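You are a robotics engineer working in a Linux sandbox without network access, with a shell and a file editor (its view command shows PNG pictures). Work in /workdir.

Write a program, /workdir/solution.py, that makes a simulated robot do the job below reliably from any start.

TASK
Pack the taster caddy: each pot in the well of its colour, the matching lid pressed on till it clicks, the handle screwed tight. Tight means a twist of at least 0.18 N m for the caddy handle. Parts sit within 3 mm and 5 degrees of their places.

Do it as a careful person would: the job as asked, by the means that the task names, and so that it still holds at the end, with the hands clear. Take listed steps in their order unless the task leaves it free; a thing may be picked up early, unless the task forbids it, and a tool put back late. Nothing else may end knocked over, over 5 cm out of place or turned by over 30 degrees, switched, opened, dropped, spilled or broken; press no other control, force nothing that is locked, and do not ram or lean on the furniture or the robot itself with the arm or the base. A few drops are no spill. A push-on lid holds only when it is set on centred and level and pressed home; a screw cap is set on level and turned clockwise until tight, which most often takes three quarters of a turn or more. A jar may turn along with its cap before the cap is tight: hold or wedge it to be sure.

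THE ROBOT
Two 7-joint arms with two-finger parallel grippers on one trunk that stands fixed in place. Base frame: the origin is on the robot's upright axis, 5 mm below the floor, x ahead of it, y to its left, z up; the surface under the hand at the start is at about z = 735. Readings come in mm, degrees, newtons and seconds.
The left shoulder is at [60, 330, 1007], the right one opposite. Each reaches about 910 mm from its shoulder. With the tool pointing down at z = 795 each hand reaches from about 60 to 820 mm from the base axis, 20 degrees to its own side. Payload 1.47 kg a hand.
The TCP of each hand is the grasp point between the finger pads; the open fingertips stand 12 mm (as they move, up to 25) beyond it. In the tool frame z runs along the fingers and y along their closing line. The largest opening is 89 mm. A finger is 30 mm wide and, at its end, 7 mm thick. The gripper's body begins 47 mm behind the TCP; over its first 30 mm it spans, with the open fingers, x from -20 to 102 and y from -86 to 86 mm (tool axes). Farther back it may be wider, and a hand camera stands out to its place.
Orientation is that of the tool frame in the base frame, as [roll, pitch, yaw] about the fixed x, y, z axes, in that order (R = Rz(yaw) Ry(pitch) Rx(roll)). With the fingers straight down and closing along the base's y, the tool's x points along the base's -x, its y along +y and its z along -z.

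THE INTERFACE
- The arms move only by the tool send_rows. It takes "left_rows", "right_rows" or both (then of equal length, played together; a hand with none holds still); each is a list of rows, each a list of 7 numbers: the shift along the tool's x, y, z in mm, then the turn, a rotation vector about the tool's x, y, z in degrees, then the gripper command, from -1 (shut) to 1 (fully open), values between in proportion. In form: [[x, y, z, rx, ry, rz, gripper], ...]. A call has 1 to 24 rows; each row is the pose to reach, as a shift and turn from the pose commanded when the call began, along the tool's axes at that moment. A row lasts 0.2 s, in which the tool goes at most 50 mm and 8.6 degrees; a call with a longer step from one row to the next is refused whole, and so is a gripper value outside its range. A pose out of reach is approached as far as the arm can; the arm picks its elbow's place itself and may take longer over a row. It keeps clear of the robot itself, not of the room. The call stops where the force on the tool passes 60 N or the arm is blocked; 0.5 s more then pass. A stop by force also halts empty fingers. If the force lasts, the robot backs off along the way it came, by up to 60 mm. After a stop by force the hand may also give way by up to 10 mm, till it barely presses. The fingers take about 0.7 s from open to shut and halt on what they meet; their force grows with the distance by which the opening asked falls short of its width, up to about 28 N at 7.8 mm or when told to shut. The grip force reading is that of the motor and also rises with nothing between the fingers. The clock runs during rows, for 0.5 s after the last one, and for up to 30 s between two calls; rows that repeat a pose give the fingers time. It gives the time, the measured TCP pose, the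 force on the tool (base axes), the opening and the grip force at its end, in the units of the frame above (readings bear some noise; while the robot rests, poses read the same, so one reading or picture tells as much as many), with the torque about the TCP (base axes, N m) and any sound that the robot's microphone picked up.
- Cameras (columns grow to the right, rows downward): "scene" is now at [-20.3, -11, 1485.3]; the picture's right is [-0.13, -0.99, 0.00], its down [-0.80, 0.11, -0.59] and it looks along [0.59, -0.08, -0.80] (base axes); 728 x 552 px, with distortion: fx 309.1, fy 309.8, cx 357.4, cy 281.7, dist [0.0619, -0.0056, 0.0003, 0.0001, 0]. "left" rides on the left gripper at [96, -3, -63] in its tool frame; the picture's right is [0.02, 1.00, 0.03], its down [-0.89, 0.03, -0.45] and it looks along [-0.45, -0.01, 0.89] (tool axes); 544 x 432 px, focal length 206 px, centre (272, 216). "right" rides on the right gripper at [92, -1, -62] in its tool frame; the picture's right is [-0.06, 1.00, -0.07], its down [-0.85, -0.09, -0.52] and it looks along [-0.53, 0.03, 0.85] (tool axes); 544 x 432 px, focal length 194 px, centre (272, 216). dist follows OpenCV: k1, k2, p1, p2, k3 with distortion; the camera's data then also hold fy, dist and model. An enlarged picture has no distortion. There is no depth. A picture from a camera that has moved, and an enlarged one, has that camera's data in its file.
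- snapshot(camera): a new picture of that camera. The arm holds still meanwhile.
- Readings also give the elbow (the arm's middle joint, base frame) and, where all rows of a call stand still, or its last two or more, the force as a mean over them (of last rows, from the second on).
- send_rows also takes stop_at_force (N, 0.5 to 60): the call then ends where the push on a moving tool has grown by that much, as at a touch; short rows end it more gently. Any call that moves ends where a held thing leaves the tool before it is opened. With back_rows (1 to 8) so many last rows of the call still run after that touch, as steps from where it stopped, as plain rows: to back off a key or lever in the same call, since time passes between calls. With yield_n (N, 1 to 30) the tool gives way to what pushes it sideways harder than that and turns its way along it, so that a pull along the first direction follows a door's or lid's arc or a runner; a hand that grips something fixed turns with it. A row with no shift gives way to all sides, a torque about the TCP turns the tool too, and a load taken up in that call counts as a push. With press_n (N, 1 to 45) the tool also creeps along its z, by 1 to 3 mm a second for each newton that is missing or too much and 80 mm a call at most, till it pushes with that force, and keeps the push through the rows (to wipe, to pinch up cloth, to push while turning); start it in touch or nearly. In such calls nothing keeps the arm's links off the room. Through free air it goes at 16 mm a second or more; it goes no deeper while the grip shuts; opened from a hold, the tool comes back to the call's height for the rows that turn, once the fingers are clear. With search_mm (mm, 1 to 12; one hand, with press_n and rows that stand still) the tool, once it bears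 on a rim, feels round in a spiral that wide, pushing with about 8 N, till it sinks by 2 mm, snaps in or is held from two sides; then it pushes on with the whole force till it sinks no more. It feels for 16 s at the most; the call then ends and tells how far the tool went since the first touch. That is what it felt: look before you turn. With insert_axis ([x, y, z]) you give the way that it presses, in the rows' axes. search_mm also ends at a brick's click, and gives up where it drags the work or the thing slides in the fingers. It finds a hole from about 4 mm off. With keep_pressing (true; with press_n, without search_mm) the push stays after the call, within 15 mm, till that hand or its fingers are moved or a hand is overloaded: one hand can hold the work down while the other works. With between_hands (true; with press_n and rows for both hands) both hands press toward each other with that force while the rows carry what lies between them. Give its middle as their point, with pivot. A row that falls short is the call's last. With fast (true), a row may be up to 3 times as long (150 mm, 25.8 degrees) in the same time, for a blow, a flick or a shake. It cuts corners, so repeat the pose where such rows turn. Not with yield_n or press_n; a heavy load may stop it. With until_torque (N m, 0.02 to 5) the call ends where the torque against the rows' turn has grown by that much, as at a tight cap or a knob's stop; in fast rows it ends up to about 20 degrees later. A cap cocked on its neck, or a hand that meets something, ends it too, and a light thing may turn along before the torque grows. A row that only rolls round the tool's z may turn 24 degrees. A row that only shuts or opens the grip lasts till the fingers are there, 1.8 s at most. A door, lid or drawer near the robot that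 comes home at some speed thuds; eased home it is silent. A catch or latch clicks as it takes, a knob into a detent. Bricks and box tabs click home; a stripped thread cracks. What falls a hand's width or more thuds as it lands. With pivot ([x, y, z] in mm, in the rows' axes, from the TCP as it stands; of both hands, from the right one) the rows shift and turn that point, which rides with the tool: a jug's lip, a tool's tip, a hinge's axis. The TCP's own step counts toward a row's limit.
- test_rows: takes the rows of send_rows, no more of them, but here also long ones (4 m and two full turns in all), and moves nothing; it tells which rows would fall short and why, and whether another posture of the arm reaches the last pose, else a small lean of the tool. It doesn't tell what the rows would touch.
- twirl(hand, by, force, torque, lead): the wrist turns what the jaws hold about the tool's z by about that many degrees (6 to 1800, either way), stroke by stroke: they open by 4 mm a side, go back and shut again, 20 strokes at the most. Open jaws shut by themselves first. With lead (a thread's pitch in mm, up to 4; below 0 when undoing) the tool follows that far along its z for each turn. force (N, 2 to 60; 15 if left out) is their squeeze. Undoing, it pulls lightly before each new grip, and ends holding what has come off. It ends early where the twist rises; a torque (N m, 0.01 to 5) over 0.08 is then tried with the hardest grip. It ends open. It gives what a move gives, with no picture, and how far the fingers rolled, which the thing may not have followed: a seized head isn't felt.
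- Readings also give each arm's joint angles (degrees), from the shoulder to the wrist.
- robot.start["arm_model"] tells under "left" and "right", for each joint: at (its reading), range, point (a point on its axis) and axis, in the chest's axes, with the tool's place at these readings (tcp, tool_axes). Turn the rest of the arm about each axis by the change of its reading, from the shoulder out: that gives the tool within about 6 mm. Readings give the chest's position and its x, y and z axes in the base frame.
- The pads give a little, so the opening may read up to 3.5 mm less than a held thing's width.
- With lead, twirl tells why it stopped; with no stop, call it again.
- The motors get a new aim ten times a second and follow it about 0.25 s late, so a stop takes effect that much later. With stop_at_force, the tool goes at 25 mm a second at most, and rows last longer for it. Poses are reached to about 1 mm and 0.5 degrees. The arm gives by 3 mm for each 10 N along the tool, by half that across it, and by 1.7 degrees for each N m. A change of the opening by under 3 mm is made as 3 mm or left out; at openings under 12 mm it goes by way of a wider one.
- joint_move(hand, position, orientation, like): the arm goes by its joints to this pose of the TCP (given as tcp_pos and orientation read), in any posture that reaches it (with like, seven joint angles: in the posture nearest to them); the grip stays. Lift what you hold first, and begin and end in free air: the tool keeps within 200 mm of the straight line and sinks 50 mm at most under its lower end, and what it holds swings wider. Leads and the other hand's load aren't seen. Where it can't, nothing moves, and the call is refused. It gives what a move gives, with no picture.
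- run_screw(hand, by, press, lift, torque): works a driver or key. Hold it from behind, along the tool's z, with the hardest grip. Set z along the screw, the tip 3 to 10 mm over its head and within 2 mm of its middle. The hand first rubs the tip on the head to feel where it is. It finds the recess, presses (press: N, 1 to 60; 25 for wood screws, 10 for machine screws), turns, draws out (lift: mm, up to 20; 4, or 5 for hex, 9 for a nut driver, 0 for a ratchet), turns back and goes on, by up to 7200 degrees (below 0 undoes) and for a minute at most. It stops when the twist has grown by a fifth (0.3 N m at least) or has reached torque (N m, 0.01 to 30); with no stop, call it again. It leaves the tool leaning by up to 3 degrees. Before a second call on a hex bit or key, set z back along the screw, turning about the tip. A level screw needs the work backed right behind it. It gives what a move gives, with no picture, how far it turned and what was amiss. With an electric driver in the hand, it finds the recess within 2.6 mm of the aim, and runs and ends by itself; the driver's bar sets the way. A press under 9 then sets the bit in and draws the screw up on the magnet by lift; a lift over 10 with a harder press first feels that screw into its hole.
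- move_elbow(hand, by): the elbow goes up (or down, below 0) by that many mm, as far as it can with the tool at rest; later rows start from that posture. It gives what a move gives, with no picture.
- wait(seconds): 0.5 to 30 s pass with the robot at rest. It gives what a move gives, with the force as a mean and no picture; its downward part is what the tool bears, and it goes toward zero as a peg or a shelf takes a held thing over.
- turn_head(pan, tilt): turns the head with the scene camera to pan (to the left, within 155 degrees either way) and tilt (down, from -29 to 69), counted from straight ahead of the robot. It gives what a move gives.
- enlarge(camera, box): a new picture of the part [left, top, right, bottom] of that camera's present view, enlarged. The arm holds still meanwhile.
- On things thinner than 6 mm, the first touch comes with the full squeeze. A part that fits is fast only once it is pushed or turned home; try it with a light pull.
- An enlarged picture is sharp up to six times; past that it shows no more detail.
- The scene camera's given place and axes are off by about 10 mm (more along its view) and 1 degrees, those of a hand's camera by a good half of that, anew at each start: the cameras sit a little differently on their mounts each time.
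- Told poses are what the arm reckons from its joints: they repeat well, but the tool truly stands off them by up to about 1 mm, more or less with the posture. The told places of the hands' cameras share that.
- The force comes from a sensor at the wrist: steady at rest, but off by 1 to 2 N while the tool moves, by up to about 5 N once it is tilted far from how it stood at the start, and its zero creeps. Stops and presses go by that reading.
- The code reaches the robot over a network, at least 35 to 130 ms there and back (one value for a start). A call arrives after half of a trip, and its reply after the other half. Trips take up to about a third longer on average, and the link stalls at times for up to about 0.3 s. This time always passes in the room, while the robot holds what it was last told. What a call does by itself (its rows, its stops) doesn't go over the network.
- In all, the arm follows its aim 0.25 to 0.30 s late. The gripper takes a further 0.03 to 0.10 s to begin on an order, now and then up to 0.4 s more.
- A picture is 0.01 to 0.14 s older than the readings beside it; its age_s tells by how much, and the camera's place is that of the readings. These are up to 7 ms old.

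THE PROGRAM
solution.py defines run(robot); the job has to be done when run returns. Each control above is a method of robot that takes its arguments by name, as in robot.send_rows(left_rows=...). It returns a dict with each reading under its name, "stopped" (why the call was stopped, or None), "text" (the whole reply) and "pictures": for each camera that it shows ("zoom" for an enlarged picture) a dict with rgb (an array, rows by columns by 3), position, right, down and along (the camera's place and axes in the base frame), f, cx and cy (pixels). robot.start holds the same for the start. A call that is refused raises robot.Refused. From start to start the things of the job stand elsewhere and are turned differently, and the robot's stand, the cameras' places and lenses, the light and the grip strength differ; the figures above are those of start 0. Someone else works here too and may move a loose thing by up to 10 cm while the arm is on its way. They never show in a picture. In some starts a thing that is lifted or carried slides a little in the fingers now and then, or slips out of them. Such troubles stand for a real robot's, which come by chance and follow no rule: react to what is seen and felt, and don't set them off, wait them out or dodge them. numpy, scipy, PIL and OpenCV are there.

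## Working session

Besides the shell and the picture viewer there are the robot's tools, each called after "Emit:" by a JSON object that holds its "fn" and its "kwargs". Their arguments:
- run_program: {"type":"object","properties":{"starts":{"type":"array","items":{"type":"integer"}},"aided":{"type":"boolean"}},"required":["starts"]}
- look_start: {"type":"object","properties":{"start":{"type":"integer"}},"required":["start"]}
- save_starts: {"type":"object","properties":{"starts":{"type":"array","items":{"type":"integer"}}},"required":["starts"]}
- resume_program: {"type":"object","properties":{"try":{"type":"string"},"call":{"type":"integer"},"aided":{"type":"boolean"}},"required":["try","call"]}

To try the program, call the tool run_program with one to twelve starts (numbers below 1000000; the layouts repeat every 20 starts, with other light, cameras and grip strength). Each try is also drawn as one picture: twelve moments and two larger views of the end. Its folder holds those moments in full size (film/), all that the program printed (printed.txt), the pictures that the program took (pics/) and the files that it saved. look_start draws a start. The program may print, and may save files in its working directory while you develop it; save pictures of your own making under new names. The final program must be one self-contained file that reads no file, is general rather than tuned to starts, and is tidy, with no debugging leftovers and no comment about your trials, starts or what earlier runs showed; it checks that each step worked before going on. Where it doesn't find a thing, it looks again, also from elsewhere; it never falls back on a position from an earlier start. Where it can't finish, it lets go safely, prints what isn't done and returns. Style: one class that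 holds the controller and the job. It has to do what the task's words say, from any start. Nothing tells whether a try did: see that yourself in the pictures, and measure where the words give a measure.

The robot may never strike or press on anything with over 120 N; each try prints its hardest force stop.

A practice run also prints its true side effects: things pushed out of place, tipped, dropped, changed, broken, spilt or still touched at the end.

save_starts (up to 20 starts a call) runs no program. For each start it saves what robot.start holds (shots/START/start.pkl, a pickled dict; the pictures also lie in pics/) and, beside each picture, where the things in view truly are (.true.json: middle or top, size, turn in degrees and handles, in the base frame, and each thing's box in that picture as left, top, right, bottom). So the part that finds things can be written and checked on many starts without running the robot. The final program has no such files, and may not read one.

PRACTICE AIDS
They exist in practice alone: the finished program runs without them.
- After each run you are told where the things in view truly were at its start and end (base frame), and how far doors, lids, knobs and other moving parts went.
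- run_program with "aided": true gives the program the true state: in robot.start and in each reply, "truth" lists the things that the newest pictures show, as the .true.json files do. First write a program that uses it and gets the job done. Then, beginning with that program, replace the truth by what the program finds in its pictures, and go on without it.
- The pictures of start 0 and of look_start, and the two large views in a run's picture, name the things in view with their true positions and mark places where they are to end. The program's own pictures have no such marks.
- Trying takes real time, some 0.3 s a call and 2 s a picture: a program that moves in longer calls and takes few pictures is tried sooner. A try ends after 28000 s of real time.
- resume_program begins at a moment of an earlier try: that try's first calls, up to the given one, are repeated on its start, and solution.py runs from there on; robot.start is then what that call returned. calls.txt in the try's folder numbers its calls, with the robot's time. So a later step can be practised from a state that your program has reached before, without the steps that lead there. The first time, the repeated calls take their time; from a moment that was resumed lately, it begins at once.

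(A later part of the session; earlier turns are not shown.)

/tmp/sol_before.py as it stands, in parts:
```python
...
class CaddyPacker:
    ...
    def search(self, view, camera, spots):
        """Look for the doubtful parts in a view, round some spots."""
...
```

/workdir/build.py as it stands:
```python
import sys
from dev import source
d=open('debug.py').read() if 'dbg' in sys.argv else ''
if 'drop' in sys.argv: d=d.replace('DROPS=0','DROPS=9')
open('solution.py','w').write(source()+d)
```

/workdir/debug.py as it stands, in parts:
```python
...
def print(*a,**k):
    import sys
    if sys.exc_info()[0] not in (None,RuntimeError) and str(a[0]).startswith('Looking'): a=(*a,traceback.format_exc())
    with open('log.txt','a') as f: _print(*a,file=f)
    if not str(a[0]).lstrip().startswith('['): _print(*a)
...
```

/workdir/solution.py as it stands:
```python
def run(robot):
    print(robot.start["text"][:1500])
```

```bash
cd /workdir; python3 build.py; ls src; cat src/60*.py
```

```text
00_head.py
10_geom.py
11_geom2.py
12_arm.py
20_vision.py
21_find.py
22_ground.py
23_grips.py
30_motion.py
40_look.py
50_plan.py
60_job.py
collect.py
    # ------------------------------------------------------------------ the job

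    def is_seated(self, part):
        """Whether a part is in its seat, fastened or not."""
        off = part.place - self.seat(part).place
        return np.linalg.norm(off[:2]) < 4 and abs(off[2]) < 7 and angle(part.axes[:, 2], UP) < 6

    def lower_into(self, plan, depth, proud=0.0):
        """Set the held part into its seat. It has to sink by a depth past the first touch, and then stands proud."""
        hand = plan.hand
        for attempt in range(3):
            pose = raised(self.line_up(plan, proud + depth + 6), proud)
            self.tare = np.array(self.state[hand + "_wrist_force"])
            self.feel(hand, raised(pose, -5), step=1.2)
            if self.pose(hand)[0][2] > pose[0][2] + depth / 2 and attempt:
                self.send(hand, [self.pose(hand)] * 6, press_n=8, search_mm=4, insert_axis=(-pose[1][2]).tolist())
            if self.pose(hand)[0][2] < pose[0][2] + depth / 2:
                self.press(hand, 8)
                return
            self.move(hand, raised(self.pose(hand), 15), step=5, within=4)
        raise RuntimeError(f"the {plan.name} doesn't go into its seat")

    def pack_pot(self, plan):
        """Put a pot into its well, and see that it stands there."""
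        plan = self.pick_up(plan)
        hand, pot = plan.hand, plan.pick.part
        if self.is_seated(pot):
            return self.release()
        self.lower_into(plan, WELL_DEPTH * pot.scale)
        self.release()
        self.rise(hand)
        view = self.look(hand, [self.seat(pot), self.caddy], 8)
        self.follow_caddy([view], list(self.parts.values()))
        if not self.check_well(pot, view):
            raise RuntimeError(f"the {plan.name} doesn't stand in its well")

    def touch_top(self, hand, part):
        """Set the fingertips on a part in its seat. Gives by how much it stands too high."""
        seated = self.seat(part)
        pose = self.poise(hand, seated.place + SHAPES[part.kind]["half"] * part.scale * UP, 16)
        if not self.feel(hand, raised(pose, -5), step=1.5):
            raise RuntimeError(f"the {name_of(part)} isn't felt in its seat")
        return self.pose(hand)[0][2] - pose[0][2]

    def pack_lid(self, plan):
        """Set a lid on its pot, and press it on with the fingertips, no harder than it needs."""
        plan = self.pick_up(plan)
        hand, pose = plan.hand, self.line_up(plan, 15)
        self.sounds, self.tare = [], np.array(self.state[hand + "_wrist_force"])
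        if not self.feel(hand, raised(pose, -7), step=1.0):
            pot = name_of(moved(plan.pick.part, kind="pot"))
            self.packed.discard(pot)
            self.fallen[pot] = pose[0]
            raise RuntimeError(f"the {plan.name} met no pot")
        self.press(hand, 7)
        self.release()
        self.fallen[plan.name] = pose[0]
        if self.touch_top(hand, plan.place.part) > 5:
            self.press(hand, 10)
        for force in LID_PUSHES:
            self.press(hand, force)
            if self.clicked():
                break
        self.unload(hand)
        self.rise(hand)
        if self.clicked():
            self.silent.discard(plan.name)
        elif plan.name not in self.silent:
            self.silent.add(plan.name)
            raise RuntimeError(f"the {plan.name} didn't click")

    def clicked(self):
        return any("snap" in sound or "click" in sound for sound in self.sounds)

    def pack_handle(self, plan):
        """Set the handle on its stud, unless it is there already, and screw it tight."""
        plan = self.pick_up(plan)
        hand, handle = plan.hand, plan.pick.part
        if not self.is_seated(handle):
            self.lower_into(plan, (STUD_HEIGHT - THREAD_LENGTH) * handle.scale, THREAD_LENGTH * handle.scale)
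        self.unload(hand)
        self.held, self.parts["handle"] = None, self.seat(handle)
        self.fallen["handle"] = self.caddy.place
        for snug in SNUG_TWISTS:
            self.spin_on(hand, snug)
            twist = self.tighten(hand)
            if twist >= TIGHT:
                break
        self.set_opening(hand, plan.grip.opening)
        high = self.touch_top(hand, handle)
        self.rise(hand)
        if twist < TIGHT or high > 2.8:
            raise RuntimeError("the handle didn't come tight")
        print(f"The handle is tight at {twist:.2f} N m.")

    def spin_on(self, hand, twist):
        """Run the handle down its thread until it meets a twist that is too light to turn the caddy."""
        for _ in range(5):
            if self.note(self.robot.twirl(hand=hand, by=720, force=25, lead=THREAD_PITCH, torque=twist))["stopped"]:
                break
        self.opening[hand] = self.state[hand + "_width"]

    def tighten(self, hand):
        """Turn the handle on by degrees, pressing down so that the caddy stays, till the twist is firm
        or falls off again. Gives the twist reached."""
        idle = self.note(self.robot.wait(seconds=0.5))[hand + "_ft_torque"][2]
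        self.set_opening(hand, 0)
        self.press(hand, STEADYING_PUSH)
        twists = [0]
        while twists[-1] < FIRM and len(twists) < 41 and max(twists) < max(TIGHT, twists[-1]) + 0.05:
            place, axes = self.pose(hand)
            place += 0.12 * across(self.state[hand + "_wrist_force"] - self.tare, UP)
            self.send(hand, [(place, axes @ turn(UP, 0.6 * k)) for k in (1, 2, 2)], press_n=STEADYING_PUSH)
            twists.append(self.state[hand + "_ft_torque"][2] - idle)
        self.unload(hand)
        return max(twists)

    def stand_up(self, part):
        """Put a part down upright where it can be packed from; or, as a first step, lay it where that can be done."""
        goals = [goal for goal in self.free_places(part, lying=False) if self.plan(goal, [self.seat(part)])]
        plan = self.plan(part, goals)
        if not is_upright(part) and (not plan or plan.margin < 2 or plan.pick.ease < 8):
            plan = plan if plan and name_of(part) in self.laid else self.plan_to_lay(part) or plan
        hemmed = not plan or plan.margin < 2 * self.misses[name_of(part)]
        if hemmed and is_lying(part) and part.kind != "lid" and part.place[2] < self.level + 40:
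            side = unit(np.cross(part.axes[:, 2], UP))
            gains = [self.access(moved(part, place=part.place + by * side)) - self.access(part) for by in (24, -24)]
            if max(gains) > 3:
                return self.roll_clear(part, side * np.sign(gains[0] - gains[1] + 1e-6))
        self.shift(part, plan)

    def access(self, part):
        """How well the fingers can get round a lying part."""
        return max((stance.merit - grip.cost for hand, grip in product(SIDE, grips_for(part, False))
                    for stance in self.stances(hand, part, grip, 80)), default=-1000 - part.place[0])

    def roll_clear(self, part, way):
        """Roll a lying pot or handle under the fingertips, away from what hems it in."""
        hand = nearer_hand(part.place)
        views = [self.look_from(hand, part, 45, *stance) for stance in INSPECTION_STANCES[:2]]
        found = self.recognise(hand, part, views, 24)
        if not found:
            self.fallen[name_of(part)] = part.place
            raise RuntimeError(f"the {name_of(part)} isn't where it was seen")
        shape = SHAPES[part.kind]
        crest = found.place + part.scale * (shape["crest"] * found.axes[:, 2] + shape["radius"] * UP)
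        pose = self.poise(hand, crest + 2 * way, 12, bearing(way) + np.array([0, 180]))
        self.tare = np.array(self.state[hand + "_wrist_force"])
        if self.feel(hand, raised(pose, -6), step=1.2) and self.pose(hand)[0][2] < pose[0][2] + 4:
            place, axes = self.pose(hand)
            self.send(hand, [(place + by * way, axes) for by in np.arange(-4, 42, 2).clip(0, 34)],
                      press_n=5, insert_axis=(-axes[2]).tolist())
            self.parts[name_of(part)] = moved(found, place=found.place + 17 * way)
        self.move(hand, raised(self.pose(hand), 5), step=1)
        self.rise(hand)

    def plan_to_lay(self, part):
        """A plan for laying a part where it is easily stood up."""
        goals = self.free_places(part, lying=True)
        eases = [max((min(stance.ease, 40) + min(stance.margin, 8)
                      for hand, grip in product(SIDE, grips_for(goal, True)[::2])
                      for stance in self.stances(hand, goal, grip, 80)), default=-50) for goal in goals]
        for lack in (12, 25, 40):
            plan = self.plan(part, [goal for goal, ease in zip(goals, eases) if ease > max(max(eases) - lack, 4)])
            if plan:
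                return plan

    def shift(self, part, plan):
        """Take a part to a free place. A lid that is set on its edge tips over, right side up."""
        if not plan:
            raise RuntimeError(f"the {name_of(part)} is out of reach")
        plan = self.pick_up(plan)
        goal = plan.place.part
        self.set_down(goal, plan.place.pose)
        self.laid = {plan.name} if is_lying(goal) else set()
        if self.laid and part.kind == "lid":
            flat = resting(part, self.level + BOARD_THICKNESS, 0)
            spot = goal.place - SHAPES["lid"]["radius"] * goal.axes[:, 2]
            self.parts[plan.name] = moved(flat, place=np.r_[spot[:2], flat.place[2]], measured=False)

    def caddy_shift(self):
        """The least slide, clear of boards and loose parts, that has the handle's seat well within reach."""
        caddy, handle = self.caddy, self.seat(kit(self.caddy)[-1])
        above = holding(handle, grips_for(handle, True)[0])[0] + 66 * UP
        rim = outline(moved(caddy, place=np.r_[caddy.place[:2], self.level + 10]), None, 12)[0]
        loose = [part for name, part in self.parts.items() if name not in self.packed]

        def gap(shift):
            points = np.vstack([rim + k * shift for k in (0.3, 0.6, 1)])
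            return min([4, -inside_boards(self.boards, points).max()] + [distance_to(p, points).min() for p in loose])

        def ease(shift):
            return max(posture(hand, above + shift, pointing_down(180))[1] for hand in SIDE)

        def merit(shift):
            length = np.linalg.norm(shift)
            return min(ease(shift), 12) - length / 4 - 8 * (length > 0) - 4 * (length > 42) + 5 * gap(shift)

        return max(grid(130, 70, 7)[:19].reshape(-1, 3), key=merit) if ease(0 * UP) < 4 else 0 * UP

    def draw_in(self, shift):
        """Slide the caddy over the table by its stud."""
        plan = self.plan(self.caddy, [self.caddy])
        if not plan:
            raise RuntimeError("the caddy is out of reach")
        hand, before = plan.hand, self.caddy.place
        self.bring(hand, self.hover(plan))
        self.see_caddy(hand, self.look(hand, [self.caddy], 8))
        plan = self.plan(self.caddy, [self.caddy], [hand])
        if not plan or np.linalg.norm(self.caddy.place - before) > 8:
            raise RuntimeError("the caddy has moved")
        place, axes = self.close_on(plan)
        self.feel(hand, (place + shift, axes), force=15, step=3)
        self.set_opening(hand, plan.grip.opening)
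        self.caddy = moved(self.caddy, place=self.caddy.place + across(self.pose(hand)[0] - place, UP))
        self.rise(hand)
        self.set_opening(hand, FULL_OPENING)
        self.see_caddy(hand, self.look(hand, [self.caddy], 20))

    def next_step(self):
        """Pack the easiest of the parts whose turn it is (pots, then lids, then the handle), or make that possible."""
        due = [part for part in kit(self.caddy) if name_of(part) not in self.packed]
        parts = [self.parts[name_of(part)] for part in due if part.kind == due[0].kind and name_of(part) in self.parts]
        if not parts:
            raise RuntimeError(f"the {name_of(due[0])} can't be found")
        shift = self.caddy_shift()
        if shift.any() and self.misses["caddy"] < MOST_REPEATS - 1:
            self.misses["caddy"] += 1
            return self.draw_in(shift)
        on_caddy = [part for part in parts if distance_to(self.caddy, np.r_[part.place[:2], self.level]) < 0]
        parts = on_caddy or parts
        plans = [self.plan(part, [self.seat(part)]) for part in parts if is_upright(part)]
        plan = max(filter(None, plans), default=None, key=lambda plan: plan.merit + (
            plan.place.part.place - self.caddy.place) @ unit(self.caddy.place - plan.pick.part.place) / 20)
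        if not plan:
            return self.stand_up(parts[0])
        handle = self.parts.get("handle")
        if handle and plan.name != "handle" and distance_to(handle, hull(plan.pick.part)).min() < 8:
            clearing = self.plan_to_lay(handle)
            if clearing:
                return self.shift(handle, clearing)
        {"pot": self.pack_pot, "lid": self.pack_lid, "handle": self.pack_handle}[due[0].kind](plan)
        self.parts[plan.name] = moved(self.seat(plan.pick.part), measured=True)
        self.packed.add(plan.name)
        self.fallen.pop(plan.name, None)

    def let_go(self):
        """Put down what a hand still holds: at a free place, or failing that where it is."""
        if self.held:
            part = from_frame(self.held, self.pose(self.held.hand))
            self.fallen[name_of(part)] = part.place
            for goal in self.free_places(part, lying=not is_upright(part)):
                with suppress(RuntimeError):
                    if self.held:
                        self.set_down(goal, self.aim(goal))
        if self.held:
            self.feel(self.held.hand, raised(self.pose(self.held.hand), -100), step=4)
            self.release()

    def run(self):
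        names = [f"{colour} {kind}" if colour else kind for kind, colour in PARTS]
        failures = RuntimeError, ValueError, LookupError, cv2.error, self.robot.Refused
        troubles, surveyed = Counter(), False
        for _ in range(MOST_STEPS):
            if len(self.packed) == len(names) or MOST_REPEATS in troubles.values():
                break
            try:
                if not surveyed:
                    self.let_go()
                    self.survey(None if "scene" in self.camera_error else self.get_bearings())
                    surveyed = True
                self.next_step()
            except failures as trouble:
                print(f"Looking again: {trouble}.")
                troubles[str(trouble)] += 1
                surveyed = False
        for finish in (self.let_go, lambda: self.park(SIDE)):
            with suppress(*failures):
                finish()
        left = [name for name in names if name not in self.packed - self.silent]
        print("Not done: " + ", ".join(left) + "." if left else "The caddy is packed.")


def run(robot):
    CaddyPacker(robot).run()
```

```bash
cd /workdir && cat src/50*.py
```

```text
    # ------------------------------------------------------------------ picking and placing

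    def stances(self, hand, part, grip, lift):
        """The ways to have a grip round a part, best first, each with its merit and its margin."""
        options = []
        for spun in spins(part, grip):
            pose = holding(spun, grip)
            joints, ease = posture(hand, *pose)
            if ease > 0:
                ease = min(ease, posture(hand, *raised(pose, lift))[1] + 3)
                options += [SimpleNamespace(part=spun, pose=pose, roll=joints[6], ease=ease)] * bool(ease > 0)
        if not options:
            return []
        balls = np.vstack([hand_balls(grip.opening), hand_balls(grip.width)])
        things, ground = (gap.reshape(-1, 3).min(1) for gap in self.gaps(
            [raised(option.pose, by) for option in options for by in (0, 15, 35)], balls, name_of(part)))
        for option, gap, height in zip(options, things, ground):
            option.margin = min(gap - 1, 3 * height)
            option.merit = min(gap, 8) + min(gap, 20) / 6 + min(option.ease, 25) / 8 + 8 * min(option.margin, 0)
            option.merit -= 20 * is_lying(part) * abs(option.pose[1][2, 1])
        return sorted(options, key=lambda option: -option.merit)

    def plan(self, part, goals, hands=SIDE):
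        """The best hand, grip and stances for taking a part to one of some goals, or None."""
        plans, name = [], name_of(part)
        for hand, grip in product(hands, grips_for(part, all(map(is_upright, goals)))):
            if plans and 29 - grip.cost < max(plan.merit for plan in plans):
                continue
            picks = self.stances(hand, part, grip, 80)
            places = [stance for goal in goals if picks for stance in self.stances(hand, goal, grip, 60)]
            roll = self.state[hand + "_joint angles"][6]
            for pick, place in product(picks, places):
                effort = (abs(pick.roll - place.roll) / 90 + np.linalg.norm(place.part.place - part.place) / 120
                          + (1.5 if hand in self.parked else abs(pick.roll - roll) / 150))
                plans.append(SimpleNamespace(name=name, hand=hand, grip=grip, pick=pick, place=place, goals=goals,
                                             merit=pick.merit + place.merit - grip.cost - effort,
                                             margin=min(pick.margin, place.margin)))
        return max(plans, key=lambda plan: plan.merit, default=None)

    def measure(self, plan, views, half):
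        """Measure a plan's part and its near neighbours in close views. Gives a new plan, if there is one."""
        part = self.recognise(plan.hand, self.parts[plan.name], views, half)
        if not part:
            self.fallen[plan.name] = plan.pick.part.place
            raise RuntimeError(f"the {plan.name} isn't where it was seen")
        for other in self.beside(part):
            if name_of(other) not in self.packed and distance_to(other, hull(part)).min() < 30:
                self.recognise(plan.hand, other, views[:1], 9)
        plan = self.plan(part, plan.goals, [plan.hand])
        return plan if plan and plan.margin > -4 else None

    def hover(self, plan):
        """The pose from which the hand comes down round a part."""
        place, axes = plan.pick.pose
        top = max(self.level + SAFE_HEIGHT, hull(plan.pick.part)[:, 2].max() + 24)
        way = across(UP, axes[:, 1])
        return place + way * (top - lowest(plan.pick.pose, hand_balls(plan.grip.opening))) / way[2], axes

    def pick_up(self, plan):
        """Look at a part from two sides and grip it. Gives the plan as it was carried out."""
        hand, roll = plan.hand, plan.pick.roll
        aside = (65, 110, 45, 150)[self.misses[plan.name] % 4]
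        self.misses[plan.name] += 1
        views = [self.look_from(hand, plan.pick.part, 55, roll - aside * np.sign(roll + 0.1), 200)]
        rough = self.measure(plan, views, 30)
        if rough:
            self.bring(hand, self.hover(rough))
            self.set_opening(hand, rough.grip.opening)
        part = self.parts[plan.name]
        views.append(self.look(hand, [part], 20) if rough else self.look_from(hand, part, 20, roll, 200))
        plan = self.measure(plan, views, 15)
        if not plan:
            raise RuntimeError(f"the fingers can't get at the {name_of(part)}")
        part = in_frame(plan.pick.part, self.close_on(plan))
        self.held = moved(part, place=part.place * [1, 0, 1], hand=hand, grip=plan.grip)
        del self.misses[plan.name]
        return plan

    def close_on(self, plan):
        """Come down round a thing and grip it. Gives the tool's pose before the fingers shut."""
        hand, grip, pose = plan.hand, plan.grip, plan.pick.pose
        here, hover = self.pose(hand), self.hover(plan)
        if angle(here[1][:, 2], hover[1][:, 2]) > 25 or np.linalg.norm(here[0] - hover[0]) > 40:
            self.bring(hand, hover)
        self.opening[hand] = grip.opening
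        self.move(hand, hover, within=1.5)
        self.tare = np.array(self.state[hand + "_wrist_force"])
        for _ in range(2):
            touched = self.feel(hand, pose, force=4.5, step=5)
            if touched or np.linalg.norm(self.pose(hand)[0] - pose[0]) < 0.8:
                break
        reached = self.pose(hand)
        if np.linalg.norm(reached[0] - pose[0]) > 3:
            raise RuntimeError(f"the fingers met something on their way to the {plan.name}")
        self.set_opening(hand, grip.shut)
        self.note(self.robot.wait(seconds=0.5))
        if not self.is_gripping(hand, grip):
            self.set_opening(hand, grip.opening)
            raise RuntimeError(f"the fingers didn't close on the {plan.name}")
        return reached

    def aim(self, goal):
        """The tool's pose, near its present turn, that has the part at a goal, as it is held now."""
        held, axes = self.held, self.pose(self.held.hand)[1]
        stances = self.stances(held.hand, goal, moved(held.grip, axes=held.axes.T, anchor=held.place, height=0), 25)
        if not stances or stances[0].margin < -4:
            raise RuntimeError(f"the {name_of(held)} has slid too far in the fingers")
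        return max(stances, key=lambda stance: stance.merit - turn_between(axes, stance.pose[1]) / 8).pose

    def line_up(self, plan, above):
        """Bring the held part over its seat, by looking at it and at the caddy in the same picture."""
        hand = plan.hand
        self.carry(raised(plan.place.pose, above + 12))
        for _ in range(4):
            part = from_frame(self.held, self.pose(hand))
            view = self.look(hand, [part, self.caddy], 8)
            self.check_hold(view)
            self.see_caddy(hand, view)
            pose, here = raised(self.aim(self.seat(part)), above), self.pose(hand)
            off = pose[0] - here[0]
            if np.linalg.norm(off[:2]) > 8 or turn_between(here[1], pose[1]) > 8:
                self.carry(raised(pose, 12))
                continue
            self.move(hand, pose, step=10, within=0.6)
            if -off[2] < 20:
                return raised(pose, -above)
        raise RuntimeError(f"the {plan.name} doesn't stay over its seat")

    def release(self):
        """Take the load off the held part and open the fingers."""
        held, hand = self.held, self.held.hand
        self.parts[name_of(held)] = from_frame(held, self.pose(hand))
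        self.unload(hand)
        self.held = None
        if is_lying(self.parts[name_of(held)]):
            self.set_opening(hand, held.grip.width + 4)
            self.note(self.robot.wait(seconds=2))
        self.set_opening(hand, held.grip.opening)

    def unload(self, hand):
        """Ease off a downward push, till the hand barely presses."""
        for _ in range(4):
            push = self.state[hand + "_wrist_force"][2] - self.tare[2]
            if push < 4:
                break
            self.send(hand, [raised(self.pose(hand), 0.3 * (push - 2))])

    def set_down(self, goal, pose):
        """Put the held part down at a goal, with the tool in about the given pose."""
        hand = self.held.hand
        self.carry(raised(pose, 20))
        self.check_hold(self.look(hand, [from_frame(self.held, self.pose(hand))], 15))
        self.tare = np.array(self.state[hand + "_wrist_force"])
        pose = self.aim(goal)
        if turn_between(self.pose(hand)[1], pose[1]) > 8:
            self.carry(raised(pose, 20))
        self.move(hand, raised(pose, max(self.pose(hand)[0][2] - pose[0][2], 15)))
        if self.feel(hand, raised(pose, 8), force=4.5, step=5) or not self.feel(hand, raised(pose, -12), step=1):
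            raise RuntimeError(f"there is no room to put down the {name_of(goal)}")
        self.release()
        self.rise(hand)

    def free_places(self, part, lying):
        """A few ways for a part to stand or lie on a board, well away from its edges and from other things."""
        spots = (grid(260, 440, 20) + [*self.caddy.place[:2], self.level + 20]).reshape(-1, 3)
        room = np.minimum(self.room(spots, name_of(part)), inside_boards(self.boards, spots) + 10)
        reach = np.min([np.linalg.norm(spots - shoulder, axis=1) for shoulder in SHOULDER.values()], axis=0)
        merit = room.clip(None, 100) - np.abs(reach - 560) / 8 - np.linalg.norm(spots - part.place, axis=1) / 20
        chosen = []
        for k in np.argsort(-merit):
            if room[k] > (66 if lying else 40) and all(np.linalg.norm(spots[k] - spot) > 70 for spot in chosen):
                chosen.append(spots[k])
        rest = resting(part, self.level + BOARD_THICKNESS, SHAPES[part.kind]["lying"] if lying else 0)
        return [moved(rest, place=np.r_[spot[:2], rest.place[2]], axes=turn(UP, yaw) @ rest.axes)
                for spot in chosen[:5] for yaw in (range(0, 360, 20) if lying else [0])]
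```

```bash
cd /workdir && sed -n '/def see_caddy/,/^    def [a-z_]*(self.*):$/p;/def check_hold/,/^$/p;/def follow_caddy/,/^$/p' src/40*.py; cat src/00_head.py; cat debug.py | head -150
```

```text
    def follow_caddy(self, views, others):
        """Find the caddy anew in some views, and with it what is packed. Tells whether it was seen."""
        caddy = relocate_caddy(self.caddy, views, 8, others)
        if caddy.score < CADDY_SCORE:
            caddy = relocate_caddy(self.caddy, views, 130, [self.parts[name_of(self.held)]] if self.held else (), 42)
            if caddy.score < CADDY_SCORE - 0.03 * min(len(self.packed), 4):
                return False
        self.caddy = caddy
        self.parts.update({name: self.seat(self.parts[name]) for name in self.packed})
        return True

    def see_caddy(self, hand, view):
        """Follow the caddy in a hand's view, or else in a wider one."""
        others = list(self.parts.values())
        if not (self.follow_caddy([view], others) or self.follow_caddy([self.look(hand, [self.caddy], 130)], others)):
            raise RuntimeError("the caddy isn't where it was")

    def survey(self, views=None):
    def check_hold(self, view):
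        """Measure how the held part sits in the fingers now."""
        held, pose = self.held, self.pose(self.held.hand)
        guesses = [from_frame(moved(held, axes=turn(LEFT, tilt) @ held.axes, place=held.grip.anchor + turn(LEFT, tilt)
                                    @ (held.place - held.grip.anchor)), pose) for tilt in range(-90, 91, 3)]
        shifts = grid(14, 14, 2).reshape(-1, 3) @ pose[1].T[[0, 2, 1]]
        for guess in guesses:
            scores = match(guess, [view], shifts, 1.0, ())
            guess.place, guess.score = guess.place + shifts[scores.argmax()], scores.max()
        expected = from_frame(held, pose)

"""Pack the taster caddy: pots into their wells, lids clicked on, the handle screwed tight.

Things are found by matching the outlines of their shapes to the edges in the pictures.
The caddy's rings give the size of the kit and serve to calibrate the cameras.
Units are mm, degrees, newtons and newton metres; places are in the base frame.
"""
from collections import Counter
from contextlib import suppress
from itertools import permutations, product
from types import SimpleNamespace

import cv2
import numpy as np
from scipy import ndimage
from scipy.spatial.transform import Rotation

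AHEAD, LEFT, UP = np.eye(3)
SIDE = {"left": 1, "right": -1}
CORNERS = np.array([[1.0, 1, 0], [-1, 1, 0], [-1, -1, 0], [1, -1, 0]])

# The robot. A camera's doubt is the expected error of its place (3) and of its turn (3).
SHOULDER = {hand: np.array([60.0, 330.0 * side, 1007.0]) for hand, side in SIDE.items()}
UPPER_ARM, FOREARM, WRIST_OFFSET, HAND_LENGTH = 297.7, 351.2, 76.0, 247.0
UPPER_ARM_KINK, FOREARM_KINK = 10.2, 12.8
ARM_SPREAD = 0.1  # How far the hand drifts outward for each newton that it pushes down.
FULL_OPENING, SHUT_OPENING = 89.0, 14.0
HAND_CAMERA_DOUBT, SCENE_CAMERA_DOUBT = (5, 5, 12, 0.6, 0.6, 0.6), (15, 15, 15, 1, 1, 1)
WORK_X, WORK_Y, ROUGH_LEVEL = (200, 1100), (-760, 760), 735.0
SAFE_HEIGHT = 88.0  # Of a travelling hand over the table.

# The kit at its nominal size. A round part is given along its axis, from its middle:
#   half, radius           its half length and its greatest radius
#   circles, sides         the circles (height, radius) that show as edges, and the sides between such
#   opaque, solid          the cylinders (from, to, radius) that hide what lies behind, and that fill it
#   score                  how well its outline matches a fair picture
#   seat                   the height of its middle over the caddy's top, once it is packed
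#   usual, lying, fallen   how its axis is tilted as a rule, when it is laid on its side, and after a fall
#   step                   the angle between the attitudes that a search tries
#   crest, rolls           on its side: where it is highest, and how far off the vertical a grip may come
SHAPES = {
    "pot": dict(half=28.0, radius=25.0, score=0.58, seat=12.0, step=12, crest=0.0,
                usual=[0], lying=90, fallen=[0, 25, 55, 75, 90], rolls=[0, 15, -15, 30, -30],
                circles=[(-26.2, 25.05), (-8.9, 25.15), (12.6, 25.25), (27, 25.05)],
                sides=[((-26, 25.1), (26, 25.1))], opaque=[(-25, 12, 24.5)], solid=[(-28, 28, 25)]),
    "lid": dict(half=6.0, radius=28.3, score=0.8, seat=37.0, step=12,
                usual=[0], lying=66, fallen=[0, 25, 50, 70, 90], rolls=[0, 20, -20],
                circles=[(-5.4, 28.25), (4.9, 28.2)],
                sides=[((-5, 28.3), (4, 28.3))], opaque=[(-5.4, 4.9, 28.2)], solid=[(-6, 6, 28.3)]),
    "handle": dict(half=53.0, radius=17.0, score=0.58, seat=53.0, step=8, crest=29.5,
                   usual=[0, 88.7], lying=88.7, fallen=[0, 45, 70, 88.7, 107, 132], rolls=[0, 15, -15],
                   circles=[(-53, 14.9), (-45.6, 14.9), (33, 16.9), (46.9, 16.9), (52.9, 13)],
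                   sides=[((-53, 15), (-46, 15)), ((-44, 9.8), (24, 8.6)), ((25, 9), (33, 17)),
                          ((33, 17), (47, 17)), ((47, 17), (53, 13))],
                   opaque=[(-53, -45.6, 14.9), (-45, 53, 8.6), (29, 52.5, 13), (33, 46.9, 16.9)],
                   solid=[(-53, -44, 15), (-44, 28, 10), (28, 53, 17)]),
}
WIDTHS = {"pot": [(-28, 50.0)], "lid": [(-6, 56.5)], "handle": [(-53, 29.6), (-30, 19.0), (12, 33.6)],
          "caddy": [(0, 8.0)]}  # From which height on the fingers meet which width.
COLOURS = {"green": (-0.5, 0.7), "red": (1.0, 0.05), "orange": (0.6, 0.85), "cream": (0.1, 0.2)}  # See chroma.
PARTS = [*product(("pot", "lid"), COLOURS), ("handle", None)]
CADDY_HALF, CADDY_HEIGHT, WELL_PITCH, WELL_DEPTH = 85.0, 26.0, 48.0, 16.0
RING_INNER, RING_OUTER = 26.0, 34.0
STUD_HEIGHT, STUD_RADIUS, THREAD_LENGTH, THREAD_PITCH = 14.0, 4.0, 4.2, 1.5
BOARD_THICKNESS = 8.0
LEAFLET_HALF, LEAFLET_HEIGHT, LEAFLET_LEAN = 210.0, 270.0, 20.0

# Looking. A score tells how well an outline lies on edges, and a rating takes in the colour too.
LEAST_OUTLINE, CADDY_SCORE = 110.0, 0.5
TRACE_RATING, LEAST_RATING, SURE_RATING = 0.22, 0.5, 0.72
INSPECTION_STANCES = ((-130, 220, 30), (-10, 220, 30), (110, 220, 30))  # As look_from takes them.
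CALIBRATION_STANCES = ((-150, 230, 15, -25), (-80, 300, 25), (-70, 200, 12, -20, -15), (-10, 220, 8, 20, 10))
SEARCH_STANCES = ((60, 250, 0), (0, 0, 0), (-100, 250, -100), (0, 420, -60))  # Ahead of the caddy, aside, roll.

# Packing.
POT_SQUEEZE = 4.0  # A pot may be thin-walled, and would crack in the full grip.
LID_PUSHES = (13, 21, 29, 36, 41, 45)
SNUG_TWISTS, STEADYING_PUSH = (0.08, 0.12), 9
TIGHT, FIRM = 0.22, 0.32  # The least twist that is accepted, and the one aimed at.
MOST_STEPS, MOST_REPEATS = 45, 5


# ---- development hooks
import time, pickle, traceback
np.set_printoptions(suppress=True, precision=1, linewidth=220)
class Spy:
    def __init__(s, r): s.r=r; s.start=r.start; s.Refused=r.Refused; s.n=0; s.truth={}; s.log={}
    def __getattr__(s, k):
        def f(**a):
            try: o=getattr(s.r,k)(**a)
            except s.r.Refused as e: print('   REFUSED',k,e); raise
            finally: s.n+=1
            if k in('enlarge','snapshot'): s.truth.update({t['name']:t for t in o.get('truth',[])})
            ex=[l for l in o['text'].splitlines() if l.startswith('heard') or 'out of reach' in l]
            h=a.get('hand') or ('left' if 'left_rows' in a else 'right')
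            if o.get('stopped') or ex or 'press_n' in a or k=='twirl': print(f"     [{s.n}] {k} {({x:v for x,v in a.items() if 'rows' not in x and x not in('insert_axis','position','orientation','like')})} p{o[h+'_tcp_pos']} F{o[h+'_wrist_force']} T{o[h+'_ft_torque']} w{o[h+'_width']} q7 {o[h+'_joint angles'][6]}",(o.get('stopped') or '')[:60],ex or '',o.get('fingers rolled',''))
            return o
        return f
def tname(c): return {'pot':f'{c.colour} cracker pot','lid':f'{c.colour} pot lid','handle':'caddy handle','caddy':'taster caddy'}[c.kind]
def show(s,c):
    t=s.robot.truth.get(tname(c))
    return f"{name_of(c)} {c.place} tilt {angle(c.axes[:,2],UP):.1f} sc {c.score:.2f} r {getattr(c,'rating',0):.2f}"+(f" ERR {c.place-t['centre']-(6*c.scale*UP if c.kind=='caddy' else 0)} T{t['tilt']}" if t else '')
def slim(v): return moved(v,rgb=None,tone=None,fields={})
def hook(name,after):
    f=getattr(CaddyPacker,name)
    def g(s,*a,**k):
        s._before=s.held; o=f(s,*a,**k); m=after(s,o,*a)
        if m: print(f"[{s.robot.n}] t{s.state['t']:.0f} {name}:",m)
        return o
    setattr(CaddyPacker,name,g)
def keep(s,o,*a):
    s.robot.log.update(mounts={h:slim(v) for h,v in s.mounts.items()},scene=s.scene and slim(s.scene))
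    s.robot.log[s.robot.n]=dict(view=slim(o),truth=dict(s.robot.truth),**{k:(v.copy() if hasattr(v,'copy') else v) for k,v in vars(s).items() if k not in('robot','mounts','scene','state','truth','_last','_before')},state={k:v for k,v in s.state.items() if k not in('pictures','truth')},view_screens=None)
def keep2(s,o,*a): s.robot.log[s.robot.n]['view']=slim(o)
hook('enlarged',keep); hook('look',keep2)
hook('calibrate',lambda s,o,h:f"{h} {show(s,s.caddy)} s {s.caddy.scale:.3f}/{s.robot.truth.get('taster caddy',{'size':[0]})['size'][0]/170:.3f} {s.camera_error[h]}")
hook('touch_caddy',lambda s,o,h:f"{o:.1f} seen {s.caddy.place[2]:.1f}")
hook('touch_top',lambda s,o,h,p:f"{name_of(p)} {o:.1f}")
hook('tighten',lambda s,o,h:f"{o:.2f}")
hook('search',lambda s,o,v,c,sp:f"{c} "+' '.join((show(s,s.parts[n]) if s.parts[n].rating<0.8 and not s.parts[n].measured else '.') if n in s.parts else 'NO '+n for n in map(name_of,kit(s.caddy)) if n not in s.packed))
hook('inspect',lambda s,o,g:f"{o} guess {g.place} r {g.rating:.2f} -> "+(show(s,s.parts[name_of(g)]) if o else show(s,g)))
hook('recognise',lambda s,o,h,p,v,hf:f"{len(v)} "+(show(s,o) if o else 'NONE '+name_of(p)))
hook('check_hold',lambda s,o,v:show(s,s.parts[name_of(s.held)])+f" d {s.held.place-s._before.place} {turn_vector(s.held.axes@s._before.axes.T)}")
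hook('follow_caddy',lambda s,o,*a:f"{o} "+show(s,s.caddy)+f" yaw {bearing(s.caddy.axes[:,0]):.1f}")
hook('pick_up',lambda s,p,*a:f"{p.name} {p.hand} tilt {turn_vector(pointing_down(0).T@p.grip.axes)[1]:.0f} h {p.grip.height:.1f} open {p.grip.opening:.0f} merit {p.merit:.1f} margin {p.margin:.1f} ease {p.pick.ease:.0f},{p.place.ease:.0f} w {s.state[p.hand+'_width']}/{p.grip.width:.1f}")
DROPS=0
_rng=np.random.default_rng(); _dropped=[]; _send=CaddyPacker.send
def send(s,hand,poses,**k):
    if s.held and not k and len(poses)>5 and np.linalg.norm((poses[-1][0]-poses[0][0])[:2])>60 and len(_dropped)<DROPS and name_of(s.held) not in _dropped and _rng.random()<dict(pot=0.4,lid=0.5,handle=0.45)[s.held.kind]:
        n=int(_rng.integers(1,len(poses))); _dropped.append(name_of(s.held)); here,axes=s.pose(hand); op=s.held.grip.width+5
        rows=[[*((p-here)@axes).tolist(),*turn_vector(axes.T@r).tolist(),float(2*(op if i>=n else s.opening[hand])/FULL_OPENING-1)] for i,(p,r) in enumerate((poses+[poses[-1]]*4)[:n+4])][:24]
        s.note(s.robot.send_rows(**{hand+'_rows':rows})); s.opening[hand]=op
        print(f"[{s.robot.n}] DROP {name_of(s.held)} row {n}/{len(poses)} at {from_frame(s.held,poses[n]).place} caddy {s.caddy.place}")
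        s.lose_hold()
    return _send(s,hand,poses,**k)
CaddyPacker.send=send
hook('roll_clear',lambda s,o,p,w:f"{name_of(p)} {w}")
hook('draw_in',lambda s,o,sh:f"{sh}")
_print=print
def print(*a,**k):
    import sys
    if sys.exc_info()[0] not in (None,RuntimeError) and str(a[0]).startswith('Looking'): a=(*a,traceback.format_exc())
    with open('log.txt','a') as f: _print(*a,file=f)
    if not str(a[0]).lstrip().startswith('['): _print(*a)
def run(robot):
    r=Spy(robot); t=time.process_time()
    try: CaddyPacker(r).run()
    except Exception: print(traceback.format_exc())
    pickle.dump(r.log,open('log.pkl','wb')); print('cpu',round(time.process_time()-t))
```

```bash
cd /workdir && cat src/23*.py; grep -h -i "check_hold\|slid" runs/03[1-9]*/log.txt runs/04[0-6]*/log.txt 2>/dev/null | head -8
```

```text
def grips_for(part, to_stand):
    """The ways to hold a part that is to end upright, or else lying.

    In each, the fingers are tilted about their closing line, and a point of theirs (across the
    finger, and back from its tip) lies at a height on the part's axis. A less sure grip costs more."""
    s, lying, upright = part.scale, is_lying(part), is_upright(part)
    if upright:
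        ways = {"pot": [(tilt, 0, 12, up * s, abs(tilt) / 6 + up / 5 - 2)
                        for tilt in (0, 14, -14, 28, -28, 42) for up in (11, 20)],
                "lid": [(tilt, -7 * np.sign(tilt), 0, 1.3 - 6 * s + 0.14 * abs(tilt) + up,
                         abs(tilt) / 4 + up ** 2 / 2.5) for tilt in (0, 10, -10, 20, -20, 30) for up in (0, 2.5, 5.5)],
                "handle": [(0, 0, 18, 40 * s, 0)],
                "caddy": [(tilt, -7 * np.sign(tilt), 0, 2.5 + 0.14 * tilt, tilt / 4) for tilt in (0, 10, 20, 30)]}
    elif lying and to_stand:
        ways = {"pot": [(tilt, 0, 10, 10 * s, 0) for tilt in (-40, 50)],
                "lid": [(tilt, -10 * np.sign(tilt), 0, 5 - 6 * s, 0) for tilt in (-32, 48)],
                "handle": [(-40, 0, 0, -12 * s, 0)]}
    elif lying:
        ways = {"pot": [(side * tilt, 0, back, 0, abs(tilt - 90) / 6 + 7 - back / 2)
                        for side in (-1, 1) for tilt in (55, 72, 90, 108, 125) for back in (14, 6)],
                "lid": [(tilt, 0, 8, 0, abs(abs(tilt) - 90) / 6) for tilt in (-115, -90, -65, 65, 90, 115)],
                "handle": [(side * tilt, 0, back, up * s, abs(tilt - 90) / 12 + abs(up - 4) / 6 + 5 - back / 2)
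                           for up in (4, -10, -24, 40, -42) for side in (-1, 1)
                           for tilt, back in ((90, 10), (90, 5), (72, 5), (108, 5), (55, 3), (125, 3))]}
    else:
        ways = {} if to_stand else {
            "pot": [(tilt, 0, 10, -10 * s, 0) for tilt in (140, -130)],
            "lid": [(tilt, 10 * np.sign(tilt), 0, 6 * s - up, up - 5) for tilt, up in ((142, 5), (-111, 6.5))],
            "handle": [(140, 0, 0, 0, 0)]}
    grips = []
    for tilt, x, back, height, cost in ways.get(part.kind, ()):
        width = s * [width for start, width in WIDTHS[part.kind] if start * s < height][-1]
        for slack, more in ((28, 0), (22, 1)) if part.kind == "handle" and to_stand else ((16, 0), (7, 4)):
            grips.append(SimpleNamespace(
                axes=pointing_down(0) @ turn(LEFT, tilt), anchor=np.array([x, 0, finger_length(width) - back]),
                height=height, width=width, opening=width + slack, cost=cost + more,
                shut=width - POT_SQUEEZE if part.kind == "pot" else 0))
    return grips


def holding(part, grip):
    """The tool's pose in which a grip holds a part."""
    axes = part.axes @ grip.axes
    return part.place + grip.height * part.axes[:, 2] - axes @ grip.anchor, axes


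def spins(part, grip):
    """The part turned about its own axis in all the ways that let a grip come from above."""
    axes, yaws = part.axes, range(0, 360, 12)
    if is_lying(part):
        x = unit(across(-UP, axes[:, 2])) * np.sign(grip.axes[0, 2])
        axes, yaws = np.array([x, np.cross(axes[:, 2], x), axes[:, 2]]).T, SHAPES[part.kind]["rolls"]
    return [moved(part, axes=axes @ turn(UP, yaw)) for yaw in yaws]


def in_frame(part, pose):
    """A part's place and axes as seen from the tool."""
    return moved(part, place=(part.place - pose[0]) @ pose[1], axes=pose[1].T @ part.axes)


def from_frame(part, pose):
    return moved(part, place=pose[0] + pose[1] @ part.place, axes=pose[1] @ part.axes)
[69] t131 check_hold: orange pot [571.2  82.3 811. ] tilt 0.1 sc 0.63 r 1.21 ERR [0.2 0.3 0. ] T0 d [ 0.2 -0.1 -0. ] [ 0. -0. -0.]
[125] t247 check_hold: green pot [686.3   6.  810.9] tilt 0.5 sc 0.58 r 1.16 ERR [ 0.3  0.  -0.1] T1 d [-0.5 -0.   1.2] [0. 0. 0.]
[199] t385 check_hold: red pot [667.  101.3 818. ] tilt 0.3 sc 0.50 r 1.10 ERR [-0.  -0.7  0. ] T0 d [-0.3  0.1 -0. ] [-0.  0.  0.]
[253] t476 check_hold: cream pot [591.  -13.7 817.5] tilt 0.2 sc 0.47 r 1.06 ERR [ 0.   0.3 -0.5] T0 d [ 0.  -0.4 -0. ] [-0.  0. -0.]
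[282] t525 check_hold: cream lid [591.8 -12.7 836.9] tilt 0.3 sc 0.53 r 0.76 ERR [0.8 0.3 0.9] T0 d [0.6 0.  0. ] [ 0. -0.  0.]
[319] t581 check_hold: green lid [685.3   6.8 835.3] tilt 5.4 sc 0.67 r 0.84 ERR [-0.7 -0.2  0.3] T5 d [-0.7 -0.1  0.8] [ 0.3 -5.1  0.1]
[356] t633 check_hold: orange lid [571.5  82.  842.9] tilt 0.1 sc 0.66 r 1.02 ERR [-0.5 -1.  -0.1] T1 d [-0.4 -0.  -0. ] [ 0. -0. -0.]
[364] t639 check_hold: orange lid [571.7  81.5 817.7] tilt 0.2 sc 0.73 r 1.02 ERR [-0.3 -0.5 -0.3] T1 d [ 0.3 -0.1 -0. ] [ 0. -0. -0.]
```

```bash
cd /workdir && python3 - <<'E'
import re,glob,numpy as np
rows=[]
for f in sorted(glob.glob('runs/0*/log.txt')):
    for l in open(f):
        m=re.search(r'check_hold: (?:\w+ )?(pot|lid|handle) .* d \[(.*?)\] \[(.*?)\]',l)
        if m:
            d=np.array(m.group(2).split(),float); t=np.array(m.group(3).split(),float)
            rows.append((f.split('/')[1],m.group(1),d,t))
print(len(rows))
for r in rows:
    if np.linalg.norm(r[2])>4.5 or abs(r[3][1])>15: print(r[0],r[1],r[2],r[3])
E
grep -n "def check_hold" -A32 src/40*.py | tail -24; grep -h "slipped out" runs/0[2-4]*/printed.txt | sed 's/.*the \(\w* \)\?\(pot\|lid\|handle\) slipped.*/\2/' | sort | uniq -c
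```

```text
761
015_start10 handle [-3.3 -0.4  5. ] [-0.2  1.   0. ]
017_start0 pot [ -0.1  -0.5 -10.7] [ -0.  -16.8  -0. ]
017_start0 pot [ 4.5  0.6 13.7] [  0.  -17.7   0. ]
017_start0 pot [ 0.7  0.  11.3] [0.1 3.1 0.1]
019_start1 pot [ 1.3  0.  -4.7] [ 0.2 -4.5 -0. ]
019_start14 handle [ 1.7 -0.1  5.1] [ 0.1  1.4 -0.1]
026_start108 pot [-0.3 -0.  15.6] [-0.2 -0.   0. ]
028_start119 pot [-2.4  0.4  4.4] [0.3 0.3 0.2]
028_start119 pot [ 0.1  0.1 19.9] [-0.2 -1.  -0.1]
028_start129 pot [13.2 -0.1 17.9] [-0.2  0.5  0. ]
030_start123 pot [ 7.3 -0.5 10.1] [-0.8 -2.6 -0. ]
030_start123 pot [ 9.2 -0.  13.1] [ -0.  -16.4  -0. ]
030_start123 pot [-2.  -0.3 -6.9] [ -0.1 -13.9  -0.1]
030_start123 pot [-3.2 -0.3 -3.3] [ 0.1 -2.2 -0. ]
031_start142 handle [-7.1  0.  19.2] [ -0.2 -14.7   0.9]
031_start153 pot [0.6 0.  6.5] [-0.1 -0.8 -0. ]
031_start159 pot [-0.7  0.3  5.8] [0.1 0.6 0. ]
031_start159 handle [-1.4  0.   5.2] [0.2 0.1 0. ]
032_start166 lid [ 0.3 -0.2 -7.4] [-0.1  1.9  0. ]
035_start3062 lid [-12.1   0.2  14.2] [-1.1 39.2  0.4]
035_start3062 lid [  9.3  -0.2 -16.3] [  0. -33.  -0.]
037_start17347 lid [ 0.1  0.2 -6.2] [ 0.3 -0.7  0. ]
278:    def check_hold(self, view):
279-        """Measure how the held part sits in the fingers now."""
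280-        held, pose = self.held, self.pose(self.held.hand)
281-        guesses = [from_frame(moved(held, axes=turn(LEFT, tilt) @ held.axes, place=held.grip.anchor + turn(LEFT, tilt)
282-                                    @ (held.place - held.grip.anchor)), pose) for tilt in range(-90, 91, 3)]
283-        shifts = grid(14, 14, 2).reshape(-1, 3) @ pose[1].T[[0, 2, 1]]
284-        for guess in guesses:
285-            scores = match(guess, [view], shifts, 1.0, ())
286-            guess.place, guess.score = guess.place + shifts[scores.argmax()], scores.max()
287-        expected = from_frame(held, pose)
288-
289-        def merit(item):
290-            return item.score - max(angle(item.axes[:, 2], expected.axes[:, 2]) - 15, 0) / 400
291-
292-        stayed = fit(expected, [view], (2, 1.5, 1, 1), (1, 1, 0.15, 0.1, 0.1, 0))
293-        slid = max((fit(guess, [view], (3, 2, 1.2, 1), (8, 1, 8, 1, 10, 0))
294-                    for guess in [expected] + sorted(guesses, key=merit)[-4:]), key=merit)
295-        found = slid if merit(slid) > stayed.score + 0.1 else stayed
296-        if held.kind == "pot" and self.state[held.hand + "_grasp_force"] < 5 and merit(found) < 0.25:
297-            self.lose_hold()
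298-        self.held, self.parts[name_of(held)] = in_frame(found, pose), found
299-
      1     raise RuntimeError(f"the {name_of(held)} slipped out of the fingers")
     13 handle
     39 lid
     65 pot
```

```bash
cd /workdir && python3 - <<'E'
import re,glob,numpy as np
np.set_printoptions(suppress=True,precision=2)
first=[];second=[]
for f in sorted(glob.glob('runs/0[2-4]*/log.txt')):
    L=open(f).read().splitlines(); prev=None
    for i,l in enumerate(L):
        if 'pick_up:' in l: prev=None
        m=re.search(r'check_hold: (\w+ pot) \[(.*?)\].* ERR \[(.*?)\]',l)
        if m and i+1<len(L):
            c=re.search(r'follow_caddy: True caddy \[(.*?)\].* sc (\S+) .*ERR \[(.*?)\]',L[i+1])
            if not c: continue
            p=np.array(m.group(2).split(),float); e=np.array(m.group(3).split(),float)
            cp=np.array(c.group(1).split(),float); ce=np.array(c.group(3).split(),float)
            first.append((p[2]-28-cp[2],np.linalg.norm((e-ce)[:2]),float(c.group(2))))
a=np.array(first)
for lo,hi in((-10,10),(10,20),(20,27),(27,33),(33,45),(45,200)):
    s=a[(a[:,0]>=lo)&(a[:,0]<hi)]
    if len(s): print(lo,hi,len(s),np.percentile(s[:,1],[50,90,100]),s[:,2].min(),np.median(s[:,2]))
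E
```

```text
-10 10 18 [ 0.6   1.23 25.82] 0.58 0.72
10 20 98 [ 0.64  1.21 31.73] 0.49 0.77
20 27 71 [ 0.64  1.12 13.11] 0.59 0.78
27 33 4 [0.84 1.03 1.1 ] 0.62 0.745
33 45 10 [0.59 0.76 1.  ] 0.73 0.76
45 200 2 [0.86 0.99 1.02] 0.78 0.78
```

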